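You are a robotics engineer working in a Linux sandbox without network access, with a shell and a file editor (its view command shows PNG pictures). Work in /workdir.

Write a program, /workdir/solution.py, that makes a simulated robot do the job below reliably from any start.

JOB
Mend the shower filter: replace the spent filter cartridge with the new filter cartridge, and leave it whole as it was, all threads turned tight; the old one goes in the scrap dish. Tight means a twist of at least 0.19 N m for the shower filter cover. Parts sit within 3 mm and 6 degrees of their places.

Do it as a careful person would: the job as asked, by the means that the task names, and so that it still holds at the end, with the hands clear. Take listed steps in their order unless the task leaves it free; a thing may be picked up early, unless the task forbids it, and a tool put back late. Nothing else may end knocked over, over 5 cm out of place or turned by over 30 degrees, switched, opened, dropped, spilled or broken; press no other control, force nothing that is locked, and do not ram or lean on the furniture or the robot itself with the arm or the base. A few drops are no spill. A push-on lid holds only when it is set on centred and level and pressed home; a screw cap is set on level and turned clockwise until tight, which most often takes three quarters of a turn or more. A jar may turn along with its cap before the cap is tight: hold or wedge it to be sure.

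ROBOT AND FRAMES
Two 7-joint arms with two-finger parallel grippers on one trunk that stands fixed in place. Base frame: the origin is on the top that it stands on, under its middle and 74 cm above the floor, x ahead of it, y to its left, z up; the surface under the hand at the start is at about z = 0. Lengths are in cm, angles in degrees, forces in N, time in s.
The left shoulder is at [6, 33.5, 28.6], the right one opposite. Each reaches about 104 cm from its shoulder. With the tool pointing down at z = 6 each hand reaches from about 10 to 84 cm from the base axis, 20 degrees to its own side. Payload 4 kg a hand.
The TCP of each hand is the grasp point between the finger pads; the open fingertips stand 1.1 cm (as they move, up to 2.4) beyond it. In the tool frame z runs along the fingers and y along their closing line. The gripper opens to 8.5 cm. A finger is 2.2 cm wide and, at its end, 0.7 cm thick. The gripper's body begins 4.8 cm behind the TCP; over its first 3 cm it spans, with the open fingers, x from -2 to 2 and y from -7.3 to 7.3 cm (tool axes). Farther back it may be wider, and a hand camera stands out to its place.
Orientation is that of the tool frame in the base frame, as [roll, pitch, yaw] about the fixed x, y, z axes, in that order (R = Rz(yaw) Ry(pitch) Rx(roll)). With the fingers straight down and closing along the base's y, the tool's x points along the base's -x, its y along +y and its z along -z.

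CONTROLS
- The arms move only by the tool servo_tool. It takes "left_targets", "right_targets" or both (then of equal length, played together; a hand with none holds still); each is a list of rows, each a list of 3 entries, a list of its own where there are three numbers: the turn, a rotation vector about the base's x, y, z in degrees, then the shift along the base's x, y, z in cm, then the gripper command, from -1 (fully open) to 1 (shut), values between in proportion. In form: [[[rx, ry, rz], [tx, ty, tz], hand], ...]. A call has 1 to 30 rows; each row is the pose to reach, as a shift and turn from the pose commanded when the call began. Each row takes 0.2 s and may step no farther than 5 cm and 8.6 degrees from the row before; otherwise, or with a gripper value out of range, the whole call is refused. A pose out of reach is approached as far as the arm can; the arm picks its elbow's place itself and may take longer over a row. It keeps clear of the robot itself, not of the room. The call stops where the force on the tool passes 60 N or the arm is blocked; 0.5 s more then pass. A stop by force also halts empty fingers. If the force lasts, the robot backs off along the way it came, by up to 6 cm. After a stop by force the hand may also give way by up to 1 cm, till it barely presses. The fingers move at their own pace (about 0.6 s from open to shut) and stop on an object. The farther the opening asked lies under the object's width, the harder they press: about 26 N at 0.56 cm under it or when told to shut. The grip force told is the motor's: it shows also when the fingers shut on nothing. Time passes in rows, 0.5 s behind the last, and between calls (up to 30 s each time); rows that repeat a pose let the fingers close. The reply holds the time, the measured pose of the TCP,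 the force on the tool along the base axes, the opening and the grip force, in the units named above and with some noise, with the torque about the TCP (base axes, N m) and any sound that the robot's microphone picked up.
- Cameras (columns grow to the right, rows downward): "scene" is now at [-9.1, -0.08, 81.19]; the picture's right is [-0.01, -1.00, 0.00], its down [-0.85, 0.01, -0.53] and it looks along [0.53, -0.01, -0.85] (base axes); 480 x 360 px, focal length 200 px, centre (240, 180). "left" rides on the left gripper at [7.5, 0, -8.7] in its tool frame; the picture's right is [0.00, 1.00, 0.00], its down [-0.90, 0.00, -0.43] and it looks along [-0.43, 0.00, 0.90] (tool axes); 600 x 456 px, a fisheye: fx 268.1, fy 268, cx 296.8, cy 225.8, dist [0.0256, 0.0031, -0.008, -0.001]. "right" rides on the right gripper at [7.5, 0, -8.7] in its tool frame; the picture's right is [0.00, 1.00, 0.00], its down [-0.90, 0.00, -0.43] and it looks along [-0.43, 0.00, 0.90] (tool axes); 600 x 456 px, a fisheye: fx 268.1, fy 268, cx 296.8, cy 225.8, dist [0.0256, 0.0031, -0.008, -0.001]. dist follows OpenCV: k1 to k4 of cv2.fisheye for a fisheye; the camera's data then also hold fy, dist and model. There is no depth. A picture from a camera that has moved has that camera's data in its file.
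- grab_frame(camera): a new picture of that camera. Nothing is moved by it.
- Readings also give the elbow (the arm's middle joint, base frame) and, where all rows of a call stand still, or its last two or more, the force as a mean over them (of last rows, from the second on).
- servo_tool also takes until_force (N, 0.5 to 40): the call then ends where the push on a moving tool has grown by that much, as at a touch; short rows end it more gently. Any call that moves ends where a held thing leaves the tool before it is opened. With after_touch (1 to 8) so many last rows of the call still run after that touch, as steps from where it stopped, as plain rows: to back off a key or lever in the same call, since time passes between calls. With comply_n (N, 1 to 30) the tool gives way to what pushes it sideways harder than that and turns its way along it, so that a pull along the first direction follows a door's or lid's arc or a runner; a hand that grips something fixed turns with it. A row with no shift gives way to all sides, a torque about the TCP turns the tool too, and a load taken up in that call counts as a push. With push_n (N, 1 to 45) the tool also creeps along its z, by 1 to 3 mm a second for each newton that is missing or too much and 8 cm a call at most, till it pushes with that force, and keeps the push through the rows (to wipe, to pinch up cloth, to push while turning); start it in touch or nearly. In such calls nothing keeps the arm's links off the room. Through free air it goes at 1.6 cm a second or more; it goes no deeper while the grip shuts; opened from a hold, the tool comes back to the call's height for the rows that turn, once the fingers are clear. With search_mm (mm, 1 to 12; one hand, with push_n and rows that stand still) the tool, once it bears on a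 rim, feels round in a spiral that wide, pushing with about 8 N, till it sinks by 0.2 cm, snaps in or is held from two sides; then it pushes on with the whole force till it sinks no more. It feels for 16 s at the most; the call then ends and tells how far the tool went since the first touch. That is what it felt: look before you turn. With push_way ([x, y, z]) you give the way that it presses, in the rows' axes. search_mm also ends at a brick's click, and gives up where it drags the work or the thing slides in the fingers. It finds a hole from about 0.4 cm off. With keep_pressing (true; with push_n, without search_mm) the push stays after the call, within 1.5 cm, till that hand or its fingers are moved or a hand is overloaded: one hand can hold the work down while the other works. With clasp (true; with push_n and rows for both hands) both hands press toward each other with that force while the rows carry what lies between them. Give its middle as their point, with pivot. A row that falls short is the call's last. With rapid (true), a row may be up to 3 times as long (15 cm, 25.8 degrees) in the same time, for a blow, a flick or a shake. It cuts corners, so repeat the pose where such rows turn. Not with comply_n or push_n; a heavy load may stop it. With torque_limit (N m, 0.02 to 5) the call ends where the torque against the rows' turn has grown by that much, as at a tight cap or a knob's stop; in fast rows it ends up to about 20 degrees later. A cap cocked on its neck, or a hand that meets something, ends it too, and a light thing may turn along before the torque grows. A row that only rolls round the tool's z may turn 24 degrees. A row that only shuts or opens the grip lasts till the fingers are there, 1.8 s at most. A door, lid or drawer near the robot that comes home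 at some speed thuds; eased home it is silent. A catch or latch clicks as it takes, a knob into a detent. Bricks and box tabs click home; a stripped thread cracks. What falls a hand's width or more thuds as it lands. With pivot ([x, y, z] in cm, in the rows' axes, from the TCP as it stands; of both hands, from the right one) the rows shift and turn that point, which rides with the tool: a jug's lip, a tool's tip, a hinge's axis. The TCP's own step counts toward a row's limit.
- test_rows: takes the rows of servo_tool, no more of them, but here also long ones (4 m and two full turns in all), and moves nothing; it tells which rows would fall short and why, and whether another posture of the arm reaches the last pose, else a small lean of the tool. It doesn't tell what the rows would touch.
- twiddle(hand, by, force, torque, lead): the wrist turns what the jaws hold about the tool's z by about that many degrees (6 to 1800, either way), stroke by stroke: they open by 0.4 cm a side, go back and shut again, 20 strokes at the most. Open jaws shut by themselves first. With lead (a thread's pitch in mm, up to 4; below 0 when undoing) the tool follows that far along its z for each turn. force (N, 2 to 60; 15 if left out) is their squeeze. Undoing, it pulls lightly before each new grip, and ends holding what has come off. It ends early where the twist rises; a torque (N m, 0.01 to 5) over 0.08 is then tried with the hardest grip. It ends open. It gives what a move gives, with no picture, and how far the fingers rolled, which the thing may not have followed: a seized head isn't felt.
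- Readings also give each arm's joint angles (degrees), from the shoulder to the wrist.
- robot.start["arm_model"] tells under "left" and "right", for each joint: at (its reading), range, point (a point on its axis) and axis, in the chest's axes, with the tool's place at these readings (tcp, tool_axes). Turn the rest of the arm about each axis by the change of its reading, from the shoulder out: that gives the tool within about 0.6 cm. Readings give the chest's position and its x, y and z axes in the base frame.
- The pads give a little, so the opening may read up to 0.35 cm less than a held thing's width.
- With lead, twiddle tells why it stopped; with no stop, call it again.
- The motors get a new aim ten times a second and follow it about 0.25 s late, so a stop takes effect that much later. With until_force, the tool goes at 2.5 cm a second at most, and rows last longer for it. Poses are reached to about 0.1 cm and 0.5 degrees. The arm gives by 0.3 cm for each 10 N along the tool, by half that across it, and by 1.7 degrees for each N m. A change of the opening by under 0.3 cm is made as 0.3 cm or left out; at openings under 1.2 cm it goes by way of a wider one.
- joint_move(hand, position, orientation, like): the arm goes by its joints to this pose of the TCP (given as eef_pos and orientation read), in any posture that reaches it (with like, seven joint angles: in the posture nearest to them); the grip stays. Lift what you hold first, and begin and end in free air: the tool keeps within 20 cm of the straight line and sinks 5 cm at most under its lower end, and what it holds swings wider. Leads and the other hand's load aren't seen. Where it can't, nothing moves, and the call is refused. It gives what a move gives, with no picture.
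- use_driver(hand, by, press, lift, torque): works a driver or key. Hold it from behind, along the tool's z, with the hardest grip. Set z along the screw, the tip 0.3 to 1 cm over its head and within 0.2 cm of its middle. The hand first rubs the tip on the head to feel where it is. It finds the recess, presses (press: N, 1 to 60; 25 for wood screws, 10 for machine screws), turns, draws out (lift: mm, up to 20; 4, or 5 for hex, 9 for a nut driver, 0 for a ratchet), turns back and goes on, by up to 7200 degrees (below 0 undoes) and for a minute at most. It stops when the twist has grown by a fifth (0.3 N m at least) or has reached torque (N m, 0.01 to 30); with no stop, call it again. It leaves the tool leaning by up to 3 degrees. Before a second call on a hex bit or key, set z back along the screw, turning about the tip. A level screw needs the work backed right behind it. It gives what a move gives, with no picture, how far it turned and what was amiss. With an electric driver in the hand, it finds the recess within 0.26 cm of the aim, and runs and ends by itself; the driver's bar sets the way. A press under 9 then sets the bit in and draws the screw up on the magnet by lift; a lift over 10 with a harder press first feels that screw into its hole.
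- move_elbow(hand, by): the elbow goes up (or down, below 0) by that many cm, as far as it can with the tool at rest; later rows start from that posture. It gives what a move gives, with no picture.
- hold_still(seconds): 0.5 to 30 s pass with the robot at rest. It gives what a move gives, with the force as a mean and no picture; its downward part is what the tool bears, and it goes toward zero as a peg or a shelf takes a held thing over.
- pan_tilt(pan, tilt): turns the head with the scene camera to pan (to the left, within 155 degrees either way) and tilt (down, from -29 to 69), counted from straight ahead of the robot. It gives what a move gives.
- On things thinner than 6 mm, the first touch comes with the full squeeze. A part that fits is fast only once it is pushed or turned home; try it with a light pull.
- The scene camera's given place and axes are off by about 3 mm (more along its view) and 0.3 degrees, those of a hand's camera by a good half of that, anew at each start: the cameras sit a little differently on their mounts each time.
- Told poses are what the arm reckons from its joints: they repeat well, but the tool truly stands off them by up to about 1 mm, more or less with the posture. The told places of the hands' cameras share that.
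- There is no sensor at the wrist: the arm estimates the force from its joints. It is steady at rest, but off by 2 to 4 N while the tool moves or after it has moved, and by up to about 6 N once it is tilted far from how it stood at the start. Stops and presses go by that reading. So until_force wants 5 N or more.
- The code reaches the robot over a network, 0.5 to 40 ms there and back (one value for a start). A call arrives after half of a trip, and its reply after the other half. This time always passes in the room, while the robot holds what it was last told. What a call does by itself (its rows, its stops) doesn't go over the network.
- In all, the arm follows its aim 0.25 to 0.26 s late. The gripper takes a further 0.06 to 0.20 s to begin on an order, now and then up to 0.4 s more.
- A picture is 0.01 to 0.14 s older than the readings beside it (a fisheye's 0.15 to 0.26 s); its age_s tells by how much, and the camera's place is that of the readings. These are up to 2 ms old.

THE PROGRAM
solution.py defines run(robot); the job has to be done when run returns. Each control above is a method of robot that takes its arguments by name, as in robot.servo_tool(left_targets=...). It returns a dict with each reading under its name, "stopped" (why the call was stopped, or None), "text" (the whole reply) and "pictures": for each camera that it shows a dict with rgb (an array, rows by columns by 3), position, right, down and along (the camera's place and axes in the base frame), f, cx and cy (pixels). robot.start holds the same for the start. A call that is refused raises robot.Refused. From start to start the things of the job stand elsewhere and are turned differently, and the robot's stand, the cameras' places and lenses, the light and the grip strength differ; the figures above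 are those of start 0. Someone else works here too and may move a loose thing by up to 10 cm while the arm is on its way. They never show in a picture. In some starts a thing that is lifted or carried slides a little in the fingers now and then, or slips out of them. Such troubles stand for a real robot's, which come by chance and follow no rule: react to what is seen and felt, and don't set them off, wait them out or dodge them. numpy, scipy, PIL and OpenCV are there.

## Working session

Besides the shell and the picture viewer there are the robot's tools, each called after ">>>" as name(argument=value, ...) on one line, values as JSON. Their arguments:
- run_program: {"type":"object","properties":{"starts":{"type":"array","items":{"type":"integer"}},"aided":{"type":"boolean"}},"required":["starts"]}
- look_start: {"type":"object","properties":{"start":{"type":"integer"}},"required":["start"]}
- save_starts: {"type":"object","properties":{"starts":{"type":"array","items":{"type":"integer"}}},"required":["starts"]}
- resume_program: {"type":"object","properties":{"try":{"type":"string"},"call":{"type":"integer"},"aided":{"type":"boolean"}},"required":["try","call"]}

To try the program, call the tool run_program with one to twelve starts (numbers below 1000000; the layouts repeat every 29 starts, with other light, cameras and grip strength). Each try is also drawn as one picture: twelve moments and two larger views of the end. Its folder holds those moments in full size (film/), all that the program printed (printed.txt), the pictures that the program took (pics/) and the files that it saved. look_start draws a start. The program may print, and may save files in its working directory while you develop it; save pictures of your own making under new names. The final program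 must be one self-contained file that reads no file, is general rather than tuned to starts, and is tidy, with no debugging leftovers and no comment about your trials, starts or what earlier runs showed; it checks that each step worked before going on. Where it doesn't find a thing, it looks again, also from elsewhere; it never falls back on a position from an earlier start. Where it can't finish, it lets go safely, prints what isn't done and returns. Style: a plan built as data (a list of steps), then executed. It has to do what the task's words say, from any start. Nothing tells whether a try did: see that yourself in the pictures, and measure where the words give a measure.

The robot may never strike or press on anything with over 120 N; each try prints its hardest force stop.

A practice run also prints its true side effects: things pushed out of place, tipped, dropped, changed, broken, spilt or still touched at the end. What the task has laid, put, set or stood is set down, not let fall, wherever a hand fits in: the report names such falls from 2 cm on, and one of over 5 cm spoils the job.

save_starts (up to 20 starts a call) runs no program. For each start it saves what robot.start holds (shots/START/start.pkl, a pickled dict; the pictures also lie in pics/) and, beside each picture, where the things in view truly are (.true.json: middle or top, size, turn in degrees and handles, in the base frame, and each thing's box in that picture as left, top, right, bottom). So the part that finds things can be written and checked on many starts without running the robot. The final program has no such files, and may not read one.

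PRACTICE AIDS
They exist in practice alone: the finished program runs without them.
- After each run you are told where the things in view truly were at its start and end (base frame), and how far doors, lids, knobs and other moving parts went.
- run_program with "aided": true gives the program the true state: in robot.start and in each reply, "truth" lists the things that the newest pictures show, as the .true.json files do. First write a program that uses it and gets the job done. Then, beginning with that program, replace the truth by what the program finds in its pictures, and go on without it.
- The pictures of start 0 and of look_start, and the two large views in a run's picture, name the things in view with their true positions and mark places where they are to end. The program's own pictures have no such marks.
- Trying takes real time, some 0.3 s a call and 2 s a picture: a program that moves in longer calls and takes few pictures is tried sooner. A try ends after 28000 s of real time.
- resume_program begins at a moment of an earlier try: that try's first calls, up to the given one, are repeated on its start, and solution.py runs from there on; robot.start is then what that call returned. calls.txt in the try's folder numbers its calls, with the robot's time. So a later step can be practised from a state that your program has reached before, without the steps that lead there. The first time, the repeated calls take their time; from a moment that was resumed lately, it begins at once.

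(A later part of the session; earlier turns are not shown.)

```bash
cd /workdir && cat src/c_vision.py src/d_room.py
```

```text
# ---------------------------------------------------------------- the eyes

# Middle and spread of log(red / green), log(blue / green) and log(brightness).
COLOURS = {
    "yellow": ((0.21, -0.72, 5.0), (0.10, 0.22, 0.9)),
    "orange": ((0.55, -0.64, 5.4), (0.14, 0.20, 0.6)),
    "brown": ((0.39, -0.44, 4.6), (0.10, 0.14, 0.4)),
    "wood": ((0.21, -0.32, 5.3), (0.06, 0.09, 0.45)),
    "blue": ((-0.42, 0.48, 5.2), (0.20, 0.20, 0.9)),
    "slate": ((-0.07, 0.07, 4.8), (0.07, 0.07, 0.5)),
    "green": ((-0.065, -0.06, 4.9), (0.045, 0.05, 0.5)),
    "white": ((0.02, -0.04, 5.4), (0.08, 0.09, 0.5)),
    "steel": ((0.03, -0.02, 5.0), (0.05, 0.07, 0.7)),
    "dark": ((0.01, -0.01, 4.4), (0.08, 0.10, 0.5)),
}


def cartridge_outline(cap, pleats):
    return [(0.67, 1.93, cap), (2.08, 1.87, None), (2.08, 1.6, pleats),
            (2.08, -1.6, None), (2.08, -1.87, cap), (0.67, -1.93, None)]


def ring_outline(radius, hole, face, side):
    return [(hole, 0.45, face), (radius, 0.38, side), (radius, -0.35, face), (hole, -0.45, None)]


# The corners of each turned shape from top to foot: radius, height over its
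# middle, and the colour of the face that follows (None if it tells nothing).
OUTLINES = {
    COVER: [(0.0, 4.1, "dark"), (0.68, 4.1, "yellow"), (1.02, 4.05, "yellow"), (1.05, 2.95, "steel"),
            (2.42, 2.85, None), (2.9, 2.22, None), (2.9, 1.55, "dark"), (2.9, -1.2, None),
            (2.9, -4.05, "steel"), (2.5, -4.05, "dark"), (0.0, -4.05, None)],
    SEAL: ring_outline(1.5, 0.65, "orange", "orange"),
    SCREEN: ring_outline(1.9, 0.74, "steel", None),
    SPENT: cartridge_outline("slate", "brown"),
    NEW: cartridge_outline("blue", "white"),
}
# A loose part counts as seen from this match on, or DOUBT less where it is expected.
CERTAINTY = {COVER: 0.48, SEAL: 0.5, SCREEN: 0.58, SPENT: 0.56, NEW: 0.58}
DOUBT = 0.12
POST_TIP = [(0.0, POST_TOP, "white"), (0.6, POST_TOP - 0.1, None)]
COLLAR = [(2.18, 3.5, "white"), (2.5, 3.5, None)]


def resemblance(hue, name):
    middle, spread = np.array(COLOURS[name], np.float32)
    return np.exp(-0.5 * (((hue - middle) / spread) ** 2).sum(-1))


def colour_cast(hue):
    """The tint that best explains a picture of mostly table, board and white things."""
    casts = grid(*[np.arange(-0.12, 0.121, 0.02)] * 2, [0]).astype(np.float32)
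    pixels = hue[60:-60:8, 90:-90:8].reshape(-1, 3) - casts[:, None]
    fit = np.log(0.2 + sum(resemblance(pixels, name) for name in ("wood", "green", "white"))).mean(1)
    return casts[np.argmax(fit - norm(casts) ** 2)]


class View:
    """A picture and its camera. The mount (a shift and a turn in the camera's
    own axes) corrects where the camera is said to be."""

    def __init__(self, picture, mount):
        self.picture = picture
        self.remount(mount)
        rgb = cv2.GaussianBlur(picture["rgb"].astype(np.float32), (0, 0), 0.8)
        dx, dy = (cv2.Sobel(np.sqrt(rgb), -1, *order) / 8 for order in ((1, 0), (0, 1)))
        xx, yy, xy = (dx * dx).sum(2), (dy * dy).sum(2), (dx * dy).sum(2)
        self.edges = np.dstack([xx - yy, 2 * xy]) / (np.sqrt(xx + yy + 1e-6) * np.sqrt(xx + yy + 0.25))[..., None]
        self.broad_edges = 1.5 * cv2.GaussianBlur(self.edges, (0, 0), 2.0)
        red, green, blue = cv2.split(np.log(rgb + 8))
        hue = np.dstack([red - green, blue - green, np.maximum(np.maximum(red, green), blue)])
        hue -= colour_cast(hue) * np.clip((252 - rgb.min(2, keepdims=True)) / 25, 0, 1)     # glare has no tint
        self.colours = {name: resemblance(hue, name) for name in COLOURS}

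    def remount(self, mount):
        axes = np.array([self.picture[name] for name in ("right", "down", "along")], float)
        self.position = self.picture["position"] + mount[:3] @ axes
        self.axes = Rotation.from_rotvec(mount[3:], degrees=True).as_matrix() @ axes

    def pixels(self, x, y, z):
        """Of points given in the camera's axes."""
        picture = self.picture
        if picture.get("model") == "fisheye":
            off_axis = np.hypot(x, y) + 1e-6
            angle = np.arctan2(off_axis, z)
            square, (k1, k2, k3, k4) = np.minimum(angle * angle, 2.0), picture["dist"]
            scale = angle * (1 + square * (k1 + square * (k2 + square * (k3 + square * k4)))) / off_axis
        else:
            scale = 1 / np.maximum(z, 1e-3)
        return np.stack([picture["cx"] + picture["f"] * scale * x,
                         picture["cy"] + picture.get("fy", picture["f"]) * scale * y], -1).astype(np.float32)

    def project(self, points):
        return self.pixels(*np.moveaxis((points - self.position) @ self.axes.T, -1, 0))

    def shows(self, points):
        """Whether a hand's camera has the points in its picture, clear of the fingers."""
        column, row = self.project(points).T
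        return (abs(column - 300) < 260) & (abs(row - 140) < 130)

    @staticmethod
    def sample(image, pixels):
        values = cv2.remap(image, pixels.reshape(len(pixels), -1, 2), None, cv2.INTER_LINEAR)
        return values.reshape(pixels.shape[:-1] + image.shape[2:])

    def edge_along(self, pixels, tangents, broad):
        """From 1 where the picture has an edge along the tangent to -1 where it has one across."""
        edges = self.sample(self.broad_edges if broad else self.edges, pixels)
        x, y = tangents[..., 0], tangents[..., 1]
        return -(edges[..., 0] * (x * x - y * y) + edges[..., 1] * 2 * x * y) / (x * x + y * y + 1e-6)

    def likeness(self, outline, centres, axes, broad, gripped):
        """How well the picture shows the edges and the colours of a turned shape,
        for each pose. The sides of a gripped one are left out."""
        radius, height = np.array([corner[:2] for corner in outline], np.float32).T
        centres, axes = (centres - self.position) @ self.axes.T, axes @ self.axes.T
        rise = -(centres * axes).sum(-1)
        toward = -centres - rise[:, None] * axes
        frames = np.stack([unit(toward), np.cross(axes, unit(toward)), axes, centres]).astype(np.float32)
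        away, rise = norm(toward)[:, None, None], rise[:, None, None]
        circle = level(np.linspace(0, 360, 12 if broad else 32, endpoint=False)).astype(np.float32)

        def place(x, y, z):
            return self.pixels(*(x * a + y * b + z * c + d for a, b, c, d in frames.transpose(2, 0, 1)[..., None, None]))

        def rings(radii, heights):
            return place(radii[:, None] * circle[:, 0], radii[:, None] * circle[:, 1], heights[:, None])

        mid_radius, mid_height = (radius[1:] + radius[:-1]) / 2, (height[1:] + height[:-1]) / 2
        normals = unit(np.c_[-np.diff(height), np.diff(radius)])
        facing = (normals[:, :1] * (away * circle[:, 0] - mid_radius[:, None])
                  + normals[:, 1:] * (rise - mid_height[:, None])) / np.hypot(away, rise)
        shown = np.clip(5 * facing, 0, 1)

        corners = rings(radius, height)
        weight = np.maximum(shown[:, np.r_[0, :len(normals)]], shown[:, np.r_[:len(normals), -1]]) * np.sqrt(radius)[:, None]
        weight *= 1 - gripped * circle[:, 1] ** 2
        edges = self.edge_along(corners, np.roll(corners, 1, 2) - np.roll(corners, -1, 2), broad)
        total, count = (weight * edges).sum((1, 2)), weight.sum((1, 2))

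        widest = height[radius == radius.max()]
        cosine = np.minimum(radius.max() / away, 1)
        flanks = place(radius.max() * cosine, radius.max() * np.sqrt(1 - cosine ** 2) * [[1], [-1]],
                       np.linspace(widest.min(), widest.max(), 8))
        weight = len(circle) / 12 * np.ptp(widest) * (1 - cosine[:, 0, 0] ** 2) * (away / np.hypot(away, rise))[:, 0, 0]
        total += 2 * weight * self.edge_along(flanks, np.gradient(flanks, axis=2), broad).mean((1, 2))
        doubt = 0.15 * len(circle) * np.sqrt(radius).sum() * (1 - gripped / 2)
        edge = 1.25 * total / (count + 2 * weight + doubt)

        faces = rings(mid_radius, mid_height)
        area = np.maximum(facing, 0) * np.sqrt(mid_radius * np.hypot(np.diff(radius), np.diff(height)))[:, None]
        known = [index for index, corner in enumerate(outline) if corner[2]]
        colour = sum((area[:, index] * self.sample(self.colours[outline[index][2]], faces[:, index])).sum(1)
                     for index in known) / (area[:, known].sum((1, 2)) + 0.2)
        return edge, colour


def climb(score, starts, spread, rounds=9):
    """The best parameters that a narrowing random search finds near the starts, and their score."""
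    random = np.random.default_rng(0)
    best = np.array(starts, float)
    for width in np.geomspace(1, 0.06, rounds):
        trials = best[:, None] + width * np.asarray(spread) * random.normal(size=(len(best), 40 * len(spread), len(spread)))
        trials[:, 0] = best
        scores = score(trials.reshape(-1, len(spread))).reshape(len(best), -1)
        best = trials[np.arange(len(best)), scores.argmax(1)]
        order = np.argsort(-scores.max(1))[:max(1, 2 * len(best) // 3)]
        best = best[order]
    return best[0], scores.max()


def grid(*ranges):
    return np.stack(np.meshgrid(*ranges, indexing="ij"), -1).reshape(-1, len(ranges))


def peaks(score, candidates, count, apart):
    """The best candidates, no two of them nearer each other than apart."""
    scores = np.concatenate([score(part) for part in np.array_split(candidates, 1 + len(candidates) // 4000)])
    chosen = []
    while len(chosen) < count and scores.max() > -np.inf:
        chosen.append(candidates[scores.argmax()])
        scores[norm(candidates - chosen[-1]) < apart] = -np.inf
    return chosen


class Eyes:
    """Finds things by fitting their known shapes to pictures."""

    def __init__(self, robot):
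        self.robot = robot
        self.mount = np.zeros(6)

    def look(self, camera):
        picture = self.robot.grab_frame(camera=camera)["pictures"][camera]
        return View(picture, np.zeros(6) if camera == "scene" else self.mount)

    @staticmethod
    def match(views, outline, centres, axes=UP, broad=False, gripped=False):
        """Near 0 for a pose that the views don't show, 0.5 to 1 for one that they do."""
        axes = unit(np.broadcast_to(axes, centres.shape))
        edge, colour = np.mean([view.likeness(outline, centres, axes, broad, gripped) for view in views], 0)
        return 0.65 * edge + 0.35 * colour - 1.5 * np.maximum(0, 0.2 - colour)

    @staticmethod
    def rectangle(view, image, size, z, places):
        """How much more of the image lies in a level rectangle than round it, for each (x, y, turn)."""
        inside = grid(*[np.linspace(-side / 2 + 0.5, side / 2 - 0.5, int(side ** 0.5) + 3) for side in size])
        border = inside[(abs(inside) == abs(inside).max(0)).any(1)]
        outside = border + 1.5 * np.sign(border) * (abs(border) == abs(border).max(0))
        offsets = np.vstack([inside, border, outside])
        points = (np.c_[places[:, :2], np.full(len(places), z)][:, None]
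                  + offsets[:, :1] * level(places[:, 2:]) + offsets[:, 1:] * level(places[:, 2:] + 90))
        values = view.sample(image, view.project(points))
        return (values[:, :-len(outside)].mean(1) - values[:, -len(outside):].mean(1)) / 2

    def find_board(self, view):
        """The board's middle and its direction from the filter to the dish."""
        image = view.colours["green"] + view.colours["yellow"] - view.colours["wood"]

        def score(places):
            return self.rectangle(view, image, (BOARD_LENGTH, BOARD_WIDTH), BOARD_TOP, places)

        places = grid(np.arange(5, 75, 3.0), np.arange(-45, 46, 3.0), np.arange(0, 180, 5.0))
        (x, y, direction), best = climb(score, peaks(score, places, 4, 8), (2, 2, 2))
        middle = np.array([x, y, 0])
        dish, clearness = self.find_dish(view, middle, 40.0)
        if min(best, clearness) < 0.15:
            return None
        return middle, direction + 180 * ((dish - middle) @ level(direction) < 0), dish

    def find_dish(self, view, near, reach):
        """The dish's middle, and how clearly it shows."""
        image = 1.5 * view.colours["yellow"] - view.colours["green"] - view.colours["wood"]

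        def score(places):
            return self.rectangle(view, image, (11.0, 9.0), DISH_RIM, places)

        steps = np.arange(-reach, reach + 0.1, 1.5)
        places = grid(near[0] + steps, near[1] + steps, np.arange(0, 180, 30.0))
        place, best = climb(score, peaks(score, places, 3, 3), (1, 1, 10))
        return at_height(place, 0), best

    @staticmethod
    def find_leaflet(view, bench):
        """The middle of the leaflet's lower edge, its direction, and how well its white sheet matches."""
        sheet = grid(np.linspace(-0.5, 0.5, 15), np.linspace(0, 1, 11)).reshape(15, 11, 2) * [LEAFLET_WIDTH, LEAFLET_TOP]

        def score(places, broad=False):
            x, y, direction = places.T[:, :, None, None]
            pixels = view.project(np.stack([x, y, 0 * x], -1) + sheet[..., :1] * level(direction)
                                  + sheet[..., 1:] * (UP + level(direction + 90) / LEAFLET_SLOPE))
            sides = pixels[:, :, 0], pixels[:, :, -1], pixels[:, 0], pixels[:, -1]
            edges = np.mean([view.edge_along(side, np.gradient(side, axis=1), broad).mean(1) for side in sides], 0)
            return 0.7 * edges + 0.3 * view.sample(view.colours["white"], pixels[:, 1:-1, 1:-1]).mean((1, 2))

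        along, sideways, turn = grid(np.arange(-21, 21.1, 1.5), np.arange(8, 22.0), np.arange(-21, 22, 3.0)).T
        places = np.c_[bench.place(along[:, None], sideways[:, None])[:, :2], bench.direction + turn]
        place, best = climb(score, peaks(lambda places: score(places, True), places, 4, 4), (0.8, 0.8, 1.5))
        return at_height(place, 0), place[2], best

    def find_post(self, views, part, near, reach, rise=0.0):
        """Where the post is with this part (or none) topmost, at most rise over
        its seat, and how well that matches."""
        def score(places, broad=False):
            foot = places * [1, 1, 0]
            if part is None:
                top = self.match(views, COLLAR, foot, UP, broad)
            else:
                z = part.seat + part.height / 2 + np.clip(places[:, 2:], 0, rise)
                top = self.match(views, OUTLINES[part], foot + z * UP, UP, broad)
            if part is COVER or rise > 1:
                return top
            return 0.7 * top + 0.3 * self.match(views, POST_TIP, foot, UP, broad)

        steps = np.arange(-reach, reach + 0.01, 0.1 + reach / 40)
        places = grid(near[0] + steps, near[1] + steps, np.arange(0, rise + 0.01, 0.3))
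        place, best = climb(score, peaks(lambda places: score(places, True), places, 4, 0.4), (0.15, 0.15, 0.2))
        return at_height(place, 0), best

    def base_shows(self, view, post, cartridge):
        """Whether the base and its cartridge stand in the nest, under a lifted cover."""
        return (self.match([view], COLLAR, post[None])
                + self.match([view], OUTLINES[cartridge], upright(cartridge, post, cartridge.seat).centre[None]))[0] > 0.15

    def calibrate(self, views, post):
        """Fit the camera's mount and the post's place to views of the cover from several sides."""
        top = (COVER.seat + COVER.height) * UP
        for _ in range(2):
            pixels = [view.project(self.find_post([view], COVER, post, 0.8)[0] + top) for view in views]

            def misfit(guess):
                for view in views:
                    view.remount(guess[:6])
                seen = [view.project(at_height(guess[6:], 0) + top) for view in views]
                return np.r_[guess[:6] / 0.17, np.ravel(np.subtract(seen, pixels)) / 0.7]

            def slopes(guess):
                return np.stack([(misfit(guess + step) - misfit(guess - step)) / 0.02 for step in 0.01 * np.eye(8)], 1)

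            guess = least_squares(misfit, np.r_[self.mount, post[:2]], slopes, loss="soft_l1", f_scale=2).x
            self.mount, post = guess[:6], at_height(guess[6:], 0)
            misfit(guess)
        return post

    def find_loose(self, views, part, bench, near, reach, wrong=()):
        """The pose of a loose part within reach of a place (and away from the
        wrong places), and how well it matches."""
        found = [self.find_resting(views, part, bench, near, reach, wrong)]
        if part is COVER and norm((near - bench.post)[:2]) < reach + 4 and views[0].shows(bench.post + 6 * UP):
            found.append(self.find_hanging(views, part, bench.post))
        return max(found, key=lambda pose_and_score: pose_and_score[1])

    def find_hanging(self, views, part, post):
        """Of a part that hangs askew with its mouth over the post."""
        def placed(poses):
            axes = unit(np.c_[poses[:, 3:], np.full(len(poses), 4.0)])
            return poses[:, :3] + part.height / 2 * axes, axes

        def score(poses, broad=False):
            straight, off = np.maximum(0, 1.3 - norm(poses[:, 3:])), np.maximum(0, norm(poses[:, :2] - post[:2]) - 0.8)
            return self.match(views, OUTLINES[part], *placed(poses), broad) - 0.3 * (straight + off)

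        poses = grid(post[:1], post[1:2], np.arange(4, 9.1), *[np.arange(-5, 5.1)] * 2)
        pose, best = climb(score, peaks(lambda poses: score(poses, True), poses, 4, 2), [0.4] * 5, 12)
        (centre,), (axis,) = placed(pose[None])
        return Pose(centre, axis), best

    def find_resting(self, views, part, bench, near, reach, wrong):
        """Of a part that stands, lies or leans on the bench."""
        def score(centres, axes, broad=False):
            on_edge = (part.height < part.radius) * (1 - abs(unit(axes)[:, 2]))
            return self.match(views, OUTLINES[part], centres, axes, broad) - 0.25 * on_edge

        def resting(poses):
            x, y, turn, tilt = (poses * [1, 1, 20, 20]).T
            spots = np.c_[x, y, 0 * x]
            spots[:, 2] = bench.floor(spots) + np.interp(tilt, *rests(part))
            return spots, tipped(turn, tilt)

        def free_score(poses):
            centres, axes = poses[:, :3], unit(poses[:, 3:])
            lowest = centres[:, 2] + np.min([height * axes[:, 2] - radius * norm(axes[:, :2])
                                             for radius, height, _ in OUTLINES[part]], 0)
            floor = BOARD_TOP * bench.on_board(centres, -part.radius)
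            return score(centres, axes) - np.maximum(0, floor - 0.25 - lowest)

        spacing = views[0].position[2] / 50
        spots = at_height(near, 2.0) + grid(*[np.arange(-reach, reach, spacing)] * 2, [0])
        usable = views[0].shows(spots) & bench.in_sight(spots, views[0].position) & bench.may_hold(spots, part)
        for place in wrong:
            usable &= norm((spots - place)[:, :2]) > 3
        if not usable.any():
            return None, 0.0
        turns = np.vstack([(0, 0), grid(range(0, 360 if part is COVER else 180, 15), rests(part)[0, 1:])]) / 20
        poses = np.c_[np.repeat(spots[usable, :2], len(turns), 0), np.tile(turns, (usable.sum(), 1))]
        starts = peaks(lambda poses: score(*resting(poses), True), poses, 10, 1.5)
        pose, best = climb(lambda poses: score(*resting(poses)), starts, (spacing / 2, spacing / 2, 0.4, 0))
        centres, axes = resting(np.array([pose] * 3 + starts[:3]))
        pose, free = climb(free_score, np.c_[centres, 2 * axes], [0.4] * 6, 12)
        if free < best + 0.06 or not bench.may_hold(pose[None, :3], part)[0]:
            return Pose(centres[0], axes[0]), best
        return Pose(pose[:3], unit(pose[3:]) * (-1 if part is not COVER and pose[5] < 0 else 1)), free

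    def find_held(self, view, hand, part, before, slid):
        """A held part's pose in the tool's axes, and how well it matches. Unless
        it has slid, it sits as deep and as straight as before."""
        def in_tool(poses):
            x, z, pitch = poses.T
            return np.c_[x, 0 * x, z], np.c_[np.sin(np.radians(pitch)), 0 * x, -np.cos(np.radians(pitch))]

        def score(poses, broad=False):
            centres, axes = in_tool(poses)
            seen = self.match([view], OUTLINES[part], hand.position + hand.turn.apply(centres),
                              hand.turn.apply(axes), broad, gripped=True)
            return seen - slid * abs(poses - known) @ [0.08, 0.03, 0.003]

        known = np.array([before.centre[0], before.centre[2], pitch_of(before)])
        deepest = tip_reach(hand.gap) + part.height / 2 - before.centre[2]
        changes = (grid(np.arange(-1.2, 1.3, 0.2), np.arange(-0.4, deepest, 0.2), np.arange(-32, 33, 8.0)) if slid
                   else grid(np.arange(-0.6, 0.61, 0.05), [0], [0]))
        starts = peaks(lambda poses: score(poses, slid), known + changes, 3, 0.3)
        pose, best = climb(score, starts, (0.15, 0.15 * slid, 4 * slid))
        (centre,), (axis,) = in_tool(pose[None])
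        return Pose(centre, axis), best


# ---------------------------------------------------------------- the bench

class Bench:
    """Where the things are, and how much room they leave for a hand."""

    def __init__(self, middle, direction, dish, shoulders):
        self.middle, self.direction, self.dish = middle, direction, dish
        self.mounts = [np.zeros(3), *shoulders]
        self.along, self.sideways = level(direction), level(direction + 90)
        self.post = self.place(*NEST_ON_BOARD)
        self.easel = self.place(0.0, 10.0), direction, 16.0     # its lower edge, and by how much it may be off
        self.stack = [SPENT, SCREEN, SEAL, COVER]
        self.loose = {}

    @property
    def topmost(self):
        return self.stack[-1] if self.stack else None

    def place(self, along, sideways):
        return self.middle + along * self.along + sideways * self.sideways

    def on_board(self, points, margin=0.0):
        offset = points - self.middle
        return ((abs(offset @ self.along) < BOARD_LENGTH / 2 + margin)
                & (abs(offset @ self.sideways) < BOARD_WIDTH / 2 + margin))

    def in_dish(self, points):
        offset = points - self.dish
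        return (abs(offset @ self.along) < 5.2) & (abs(offset @ self.sideways) < 4.2)

    def floor(self, points):
        """The height of what a part at these places stands on."""
        return np.where(self.in_dish(points), DISH_FLOOR, BOARD_TOP * self.on_board(points))

    def leaflet(self, points, reach=0.0):
        """A height that the leaflet on its easel stays under within reach of these places."""
        foot, direction, doubt = self.easel
        along, behind = ((points - foot) @ level(direction + turn) for turn in (0, 90))
        height = np.clip(LEAFLET_SLOPE * (behind + reach + 1.5), 0, LEAFLET_TOP + 0.5)
        return height * (abs(along) < LEAFLET_WIDTH / 2 + doubt + reach) * (behind < LEAFLET_DEPTH + doubt + reach)

    def in_sight(self, points, eye):
        """Whether the leaflet leaves these places open to a camera."""
        rays = points + np.linspace(0.15, 0.9, 8)[:, None, None] * (eye - points)
        return (rays[..., 2] > self.leaflet(rays, -2.5)).all(0)

    def may_hold(self, points, part):
        """Whether the part could lie at these places, or they belong to something else."""
        free = self.on_board(points, 28.0) & (points[:, 0] > 4) & (self.leaflet(points, -2.5) == 0)
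        free &= norm((points - self.post)[:, :2]) > 2.5
        for mount in self.mounts:
            free &= norm((points - mount)[:, :2]) > 7.5
        for other, pose in self.loose.items():
            if other is not part:
                free &= norm((points - pose.centre)[:, :2]) > other.radius
        return free

    def obstacles(self, ignore):
        """Upright cylinders (middle, radius, top) round the things, but for the loose parts to ignore."""
        top = COVER.seat + COVER.height if COVER in self.stack else POST_TOP
        things = [(self.post, 5.2, NEST_TOP), (self.post, FLANGE_RADIUS, 3.5),
                  (self.post, max([0.6] + [part.radius for part in self.stack]), top)]
        things += [(self.dish + side * self.along, 5.2, DISH_RIM) for side in (-1.2, 1.2)]
        things += [(mount, 6.5, 28.0) for mount in self.mounts]
        for part, pose in self.loose.items():
            if part not in ignore:
                points = rim_points(part, pose)
                things.append((pose.centre, norm((points - pose.centre)[:, :2]).max(), points[:, 2].max()))
        return things

    def headroom(self, stances, balls, margin, ignore=()):
        """How far each stance could sink before one of the balls (tool frame),
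        widened by the margin, meets something."""
        points = stances[:, None, :3] + np.einsum("nij,kj->nki", turn_of(stances).as_matrix(), balls[:, :3])
        reach = balls[:, 3] + margin
        ground = np.maximum(self.leaflet(points, reach), BOARD_TOP * self.on_board(points, reach))
        for middle, radius, top in self.obstacles(ignore):
            ground = np.maximum(ground, top * (norm((points - middle)[..., :2]) < radius + reach))
        return (points[..., 2] - balls[:, 3] - ground).min(axis=1)

    def hindrance(self, shoulder, stances):
        """A cost that grows as the arm from a shoulder to these stances comes near the head's mast or the leaflet."""
        arm, share = wrist_of(stances) - shoulder, np.linspace(0.1, 1, 12)[:, None]
        points = shoulder + share[..., None] * arm
        bend = np.sqrt(np.maximum(0, SPAN[1] ** 2 - norm(arm) ** 2)) * np.minimum(share, 1 - share) / 2
        low = self.leaflet(points, 3.0) + 6 - points[..., 2] - bend
        return np.maximum(0, low.max(0)) + np.maximum(0, 13.5 - norm(points[..., :2]).min(0))

    def crowding(self, stances, gap, ignore=(), balls=slice(None)):
        """A cost that grows as the hand comes near things."""
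        outline = hand_outline(gap)[balls]
        return sum(weight * (self.headroom(stances, outline, margin, ignore) < 0)
                   for margin, weight in ((0.0, 8), (0.6, 4), (1.3, 2), (2.0, 1), (3.0, 0.4)))
```

```bash
cd /workdir && sed -n 1,400p src/e_job.py
```

```text
# ---------------------------------------------------------------- the job

class Job:
    """The actions of the plan. Each one returns at once if its work is done,
    so that a step can be begun again after any trouble."""
    HIGH = 36.0
    HOLD_LEAN = 65.0
    PICK_LEANS = (30.0, 15.0, 0.0, -20.0)
    ABOVE_HOLDER = 7.6
    STROKE = 285.0

    def __init__(self, robot):
        self.robot = robot
        readings = dict(robot.start)
        self.hands = [Hand(robot, side, readings) for side in ("left", "right")]
        self.worker, self.holder = self.hands
        self.eyes = Eyes(robot)
        self.bench = None
        self.held = None        # the part in the worker's fingers
        self.in_hand = None     # its pose in the tool's axes
        self.mark = None        # where the camera saw it in a good grip; None in a poor one
        self.threaded = THREAD_ANGLE    # how far the cover is turned in
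        self.missing = None     # a part that has to be found again
        self.wrong = []         # places where something else looked like the part sought

    # ---- moving about

    def outline(self):
        """Balls round the worker and what it holds."""
        if not self.held:
            return hand_outline(max(self.worker.gap, self.worker.opening))
        points = rim_points(self.held, self.in_hand)
        return np.vstack([hand_outline(self.worker.gap), np.c_[points, np.full(len(points), 0.5)]])

    def move(self, corners, **options):
        """Move the worker, minding what it holds; False if it fell short."""
        arrived = self.worker.go(corners, **options)
        self.check_grip()
        return arrived

    def carry(self, corners, **options):
        if not self.move(corners, **options):
            raise Trouble("the working hand did not get where it was sent")

    def route(self, target):
        """The worker's way to a stance, no higher than the things on the way demand."""
        hand = self.worker
        path = np.vstack([hand.aim, hand.line(target, 1.5, 10.0)])
        needed = path[:, 2] - self.bench.headroom(path, self.outline(), 2.0) + 1.8
        needed = np.maximum(needed, min(hand.aim[2], target[2]) if self.held else path[:, 2])
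        path[:, 2] = np.minimum(np.maximum.accumulate(needed), np.maximum.accumulate(needed[::-1])[::-1])
        return np.vstack([path, target])

    def rise(self, z):
        self.move(self.worker.within_reach(self.worker.at(max(self.worker.aim[2], z))))

    def travel(self, target, rest=2):
        self.carry(self.route(target), step=2.5 if self.held else 4.0, rest=rest)

    def cost(self, stances, gap, ignore=()):
        """For each stance, how crowded and strained the worker would be in it and while backing out of it."""
        crowding = np.max([self.bench.crowding(backed(stances, far), gap, ignore) for far in (0, 3, 6)], 0)
        return crowding + self.effort(stances) + abs(stances[:, 3] - self.worker.aim[3]) / 400

    def effort(self, stances):
        return 3 * (self.worker.strain(stances) + self.bench.hindrance(self.worker.shoulder, stances))

    def best(self, stances, gap):
        return stances[np.argmin(self.cost(stances, gap))]

    def headings(self, point):
        return self.worker.unwound(self.bench.direction + np.arange(0, 360, 15.0), point)

    def above(self, point, z, heading=None):
        hand, position = self.worker, at_height(point, z)
        if heading is None:
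            heading = hand.aim[3] + hand.radial(position) - hand.radial(hand.aim[:3])
            heading = np.clip(heading, hand.radial(position) - 135, hand.radial(position) + 135)
        return stance(position, heading, hand.lean_for(position))

    def stand_by(self, hand):
        """Lift a hand and move it out to its own side."""
        place = np.array([30.0, np.sign(hand.shoulder[1]) * 58.0, self.HIGH + 2])
        wound = np.clip(hand.wound, -135, 135)
        hand.reach([hand.at(max(hand.aim[2], self.HIGH)), stance(place, hand.radial(place) + wound)], rest=0)
        if hand.twisted:
            hand.straighten()

    def raise_elbow(self, hand):
        hand.readings.update(self.robot.move_elbow(hand=hand.side, by=20))

    def withdraw(self, _):
        if self.held:
            self.set_down(*self.free_spot())
        if self.bench:
            self.rise(26.0)

    # ---- finding things

    def look(self):
        return self.eyes.look(self.worker.side)

    def views(self, first=None):
        """A view from where the worker is and, as long as more are asked for, others from beside it."""
        yield first or self.look()
        start = self.worker.aim
        for side in (90, -90):
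            self.travel(backed(start, 4.0) + stance(5.0 * level(start[3] + side), 0))
            view = self.look()
            self.travel(start, rest=0)
            yield view

    def look_at(self, point, z, sideways=None):
        """A view of a place from above; if a bearing is given, the picture's long side lies along it."""
        hand = self.worker
        outward = (point - hand.shoulder) * [1, 1, 0]
        point = point - outward + level(np.clip(bearing(outward), -72, 72)) * np.clip(norm(outward), 26, 78)
        headings = self.headings(point) if sideways is None else hand.unwound(sideways + np.array([-90, 90]), point)
        stances = np.array([self.above(point - 6 * level(heading), z, heading) for heading in headings])
        lift = np.maximum(0, 1.8 - self.bench.headroom(stances, self.outline(), 2.0))
        stances[:, 2] += lift
        cost = lift + self.effort(stances) + norm(stances[:, 4:]) / 5 + abs(headings - hand.aim[3]) / 60
        self.move(self.route(stances[np.argmin(cost)]), step=2.5 if self.held else 4.0, rest=2)
        return self.look()

    def find_bench(self, _):
        """Find the board and the dish from the head, and choose the hand that works."""
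        for hand in self.hands:
            self.stand_by(hand)
        for pan in (0, 20, -20):
            self.robot.pan_tilt(pan=pan, tilt=58)
            view = self.eyes.look("scene")
            found = self.eyes.find_board(view)
            if found:
                break
        else:
            raise Trouble("the work board was not found")
        bench = self.bench = Bench(*found, [hand.shoulder for hand in self.hands])
        foot, direction, score = self.eyes.find_leaflet(view, bench)
        if score > 0.5:
            bench.easel = foot, direction, 3.5

        def awkwardness(roles):
            worker, holder = roles
            post, dish = (norm((point - worker.shoulder)[:2]) for point in (bench.post, bench.dish))
            return (3 * max(0, 33 - post) + 3 * max(0, post - 62) + max(0, 26 - dish) + max(0, dish - 66)
                    + post / 50 + self.hold_stance(holder)[1])

        self.worker, self.holder = min(self.hands, self.hands[::-1], key=awkwardness)

    def find_filter(self, part):
        """Look at the cover from several sides, to learn where it is and how the camera sits."""
        hand, bench = self.worker, self.bench
        hand.opening = 8.5
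        hand.reach(stance(hand.aim[:3], hand.radial(hand.aim[:3])), spin=23, rest=0)
        hand.straighten()
        hand.reach(self.above(bench.post, self.HIGH), rest=0)
        radial, views = hand.radial(bench.post), []
        for z, roll, back in ((24, 0, 3), (15, 0, 7), (14.5, 0, 0), (14.5, 120, 0), (14.5, -120, 0)):
            hand.reach(self.above(bench.post - back * level(radial), z, radial + roll), spin=23 if roll else 8, rest=2)
            view = self.look()
            post, score = self.eyes.find_post([view], part, bench.post, 1.0 if views else 6.0)
            if score > 0.38:
                views.append(view)
                bench.post = post
        if len(views) < 3:
            raise Trouble("the filter was not found")
        bench.post = self.eyes.calibrate(views, bench.post)
        bench.middle = bench.middle + bench.post - bench.place(*NEST_ON_BOARD)

    def sight(self, part, views, reach):
        """Update a loose part's pose from the views; False if the first doesn't show it near where it was."""
        pose, _ = self.eyes.find_loose(views, part, self.bench, self.bench.loose[part].centre, reach)
        seen = pose and self.eyes.match(views[:1], OUTLINES[part], pose.centre[None], pose.axis)[0] > CERTAINTY[part] - DOUBT
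        if seen:
            self.bench.loose[part] = pose
        return seen

    def refresh(self, view):
        """Follow the things in view that somebody has moved."""
        bench = self.bench
        self.see_dish(view, bench.dish, 3.5)
        for part, known in bench.loose.items():
            if view.shows(known.centre):
                pose, score = self.eyes.find_loose([view], part, bench, known.centre, 11.5, self.wrong)
                if score > CERTAINTY[part] + 0.03 and norm(pose.centre - known.centre) > 1.5:
                    bench.loose[part] = pose

    def search(self, part):
        """Look for a loose part all over the bench, checking each likely place from nearer by."""
        bench = self.bench
        last = bench.loose[part].centre if part in bench.loose else (bench.post + bench.dish) / 2
        places = [bench.place(u, v) for u in (-32, 0, 32) for v in (0, -20, 20)]
        places = sorted((place for place in places if place[0] > 10 and not bench.leaflet(place, -5.0)),
                        key=lambda place: norm(place - last))
        best, best_pose = CERTAINTY[part] - DOUBT, None
        for place, turn in [(last, 0), (last, 90)] + [(place, 0) for place in places]:
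            far = self.look_at(place, 26.0, bench.direction + turn)
            self.see_dish(far, bench.dish, 3.5)
            for _ in range(2):
                pose, score = self.eyes.find_loose([far], part, bench, place, 45.0, self.wrong)
                if score < CERTAINTY[part] - DOUBT:
                    break
                seen, score = self.eyes.find_loose([self.look_at(pose.centre, 15.0), far], part, bench, pose.centre, 3.0)
                if score > CERTAINTY[part]:
                    bench.loose[part] = seen
                    return
                if score > best:
                    best, best_pose = score, seen
                self.wrong.append(pose.centre)
        self.wrong = []
        if best_pose is None:
            raise Trouble(f"the {part.name} was not found")
        bench.loose[part] = best_pose

    def find(self, part):
        """A view from above that shows a loose part, where it was or elsewhere."""
        for _ in range(3):
            view = self.look_at(self.bench.loose[part].centre, 15.0)
            self.refresh(view)
            if self.sight(part, [view], 2.0):
                return view
            self.search(part)
        raise Trouble(f"the {part.name} could not be found for sure")

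    def see_dish(self, view, near, slack=0.0):
        """Whether the view shows the dish; its place is updated if it differs by more than the slack."""
        dish, clearness = self.eyes.find_dish(view, near, 12.0)
        if clearness > 0.55 and norm(dish - self.bench.dish) > slack:
            self.bench.dish = dish
        return clearness > 0.55

    def see_post(self, first=None):
        """Update the post's place from whatever is topmost on it."""
        bench = self.bench
        for view in self.views(first):
            post, score = self.eyes.find_post([view], bench.topmost, bench.post, 1.0)
            if score > 0.42:
                bench.post = post
                return
        raise Trouble("the filter does not look as it should")

    def recover(self):
        """Untwist the arm if need be, and find a part that went astray: it may have fallen onto the post."""
        part, hand, bench = self.missing, self.worker, self.bench
        if bench and hand.twisted:
            self.rise(self.HIGH + 6)
            hand.straighten()
        if part is None:
            return
        self.rise(17.0)
        if norm((bench.loose[part].centre - bench.post)[:2]) < 8:
            self.travel(self.above(bench.post, 17.0))
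            views = [self.look()]
            with_it = self.eyes.find_post(views, part, bench.post, 0.3, POST_TOP - part.seat)[1]
            if with_it > max(0.3, self.eyes.find_post(views, bench.topmost, bench.post, 0.3)[1] - 0.1):
                del bench.loose[part]
                bench.stack.append(part)
                self.missing = None
                if part is not COVER:
                    self.press_home(part)
                return
        self.search(part)
        self.missing = None

    # ---- what the worker holds

    def lose(self, part, near, message):
        """Note that a part has to be looked for, and give the attempt up."""
        if part in self.bench.stack:
            self.bench.stack.remove(part)
        self.bench.loose[part] = upright(part, near, self.bench.floor(near))
        self.missing = part
        raise Trouble(f"the {part.name} {message}")

    def check_grip(self):
        part, hand = self.held, self.worker
        if part and (hand.gap < part.radius or hand.read("gripper_force") < 3):
            self.let_go()
            self.lose(part, hand.position, "slipped out of the fingers")

    def see_held(self, view):
        self.in_hand, _ = self.eyes.find_held(view, self.worker, self.held, self.in_hand, True)

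    def seen_offset(self, view):
        return self.eyes.find_held(view, self.worker, self.held, self.in_hand, False)[0].centre[0]

    def sits_well(self, view):
        """Whether the held part is still in the good grip in which it was taken."""
        if self.mark is None or abs(self.seen_offset(view) - self.mark) > 0.18:
            self.mark = None
            self.see_held(view)
        return self.mark is not None

    def close_on(self, part, pose):
        hand = self.worker
        hand.grip(0.0 if part in self.bench.stack else part.squeeze)
        if abs(hand.gap - 2 * part.radius + 0.12) > 0.36:
            hand.grip(min(8.5, 2 * part.radius + 2))
            hand.go(hand.shifted(-4 * hand.turn.apply(UP)))
            raise Trouble(f"the fingers did not close on the {part.name}")
        back = hand.turn.inv()
        self.held, self.mark = part, None
        self.in_hand = Pose(back.apply(pose.centre - hand.position) * [1, 0, 1], unit(back.apply(pose.axis) * [1, 0, 1]))
        if part is not COVER and pitch_of(self.in_hand) < -45:
            self.in_hand.axis *= -1

    def let_go(self):
        self.worker.grip(min(8.5, 2 * self.held.radius + 1.5))
        self.held = None

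    # ---- taking and leaving loose parts

    @staticmethod
    def grip_height(part):
        """Of the TCP over the middle of an upright part."""
        return part.bite + tip_reach(2 * part.radius) - part.height / 2

    @staticmethod
    def opening_for(part):
        return min(8.5, 2 * part.radius + 2.4)

    def grasps(self, part, pose):
        """Stances in which the fingers can take a part by its round side. For
        one that lies, the hand leans toward its top, so that it can stand it up."""
        hand, toward = self.worker, unit(pose.axis * [1, 1, 0])
        if pose.tilt < 35:
            lean = lean_to(toward, pose.tilt) if pose.tilt > 3 else hand.lean_for(pose.centre + 2 * UP)
            position = pose.centre + self.grip_height(part) * pose.axis
            return np.array([stance(position, heading, lean) for heading in self.headings(position)])
        ways = [toward, -toward] if part is not COVER and pose.tilt > 80 else [toward]
        grasps = np.array([stance(pose.centre, hand.unwound(bearing(way), pose.centre), lean_to(way, lean))
                           for way in ways for lean in self.PICK_LEANS])
        grasps[:, :3] -= (tip_reach(2 * part.radius) - min(1.1, part.radius - 1)) * turn_of(grasps).apply(UP)
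        return grasps

    def plan_grasp(self, part, ignore):
        """The best grasp of a loose part, and its cost. A lying part is best
        taken with the hand leaning far enough to stand it up."""
        pose = self.bench.loose[part]
        grasps = self.grasps(part, pose)
        cost = self.cost(grasps, self.opening_for(part), ignore)
        if pose.tilt >= 35:
            cost += np.resize([0.0, 0.2, 1.5, 1.7], len(cost))
        return grasps[np.argmin(cost)], cost.min()

    def move_nearest(self, point, but=None):
        """Take the loose part that is most in the way at a place somewhere else."""
        distance = {part: norm((pose.centre - point)[:2]) - part.height
                    for part, pose in self.bench.loose.items() if part is not but}
        self.grasp(min(distance, key=distance.get), clearing=False)
        self.set_down(*self.free_spot())

    def grasp(self, part, clearing=True):
        """Take a loose part, looking at it again on the way down. Another that is in the way is moved first."""
        hand, bench = self.worker, self.bench
        hand.opening = self.opening_for(part)
        overview = self.find(part)
        planned, cost = self.plan_grasp(part, [part])
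        if clearing and cost > self.plan_grasp(part, bench.loose)[1] + 7:
            self.move_nearest(bench.loose[part].centre, but=part)
            return self.grasp(part, clearing=False)
        if self.effort(planned[None])[0] > 24:
            raise Trouble(f"the {part.name} is out of reach")
        clear = part.height - part.bite + 3.0
        self.travel(backed(planned, clear))
        seen = any(self.sight(part, [view, overview], 1.5) for view in self.views())
        pose = bench.loose[part]
        grasp = min(self.grasps(part, pose), key=lambda grasp: norm(grasp[3:] - planned[3:]))
        if not seen or norm(grasp[:3] - planned[:3]) > 1.5 or norm(grasp[3:] - planned[3:]) > 25:
            raise Trouble(f"the {part.name} is not as it was seen before")
        hand.reach(backed(grasp, clear), rest=0)
        if hand.go(grasp, step=0.5, until_force=12):
            hand.settle(grasp)
        elif norm(hand.position - grasp[:3]) > 0.6:
            hand.go(backed(hand.aim, clear))
            raise Trouble(f"the fingers met something at the {part.name}")
        self.close_on(part, pose)
        del bench.loose[part]
        self.wrong = []
        view = self.look()
        if pose.tilt > 3:
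            self.see_held(view)
        if abs(pitch_of(self.in_hand)) < 6:
            self.mark = self.seen_offset(view)
        self.carry(hand.shifted(2.5 * UP), step=1.5, rest=2)
        self.sits_well(self.look())

    def pick_up(self, part):
        """Get a part into a good grip, standing it up or setting it down first if need be."""
        if part in self.bench.stack:
            return
        for _ in range(4):
            if self.held is not part:
                self.grasp(part)
            if self.mark is not None:
                return
            self.set_down(*self.free_spot())
```

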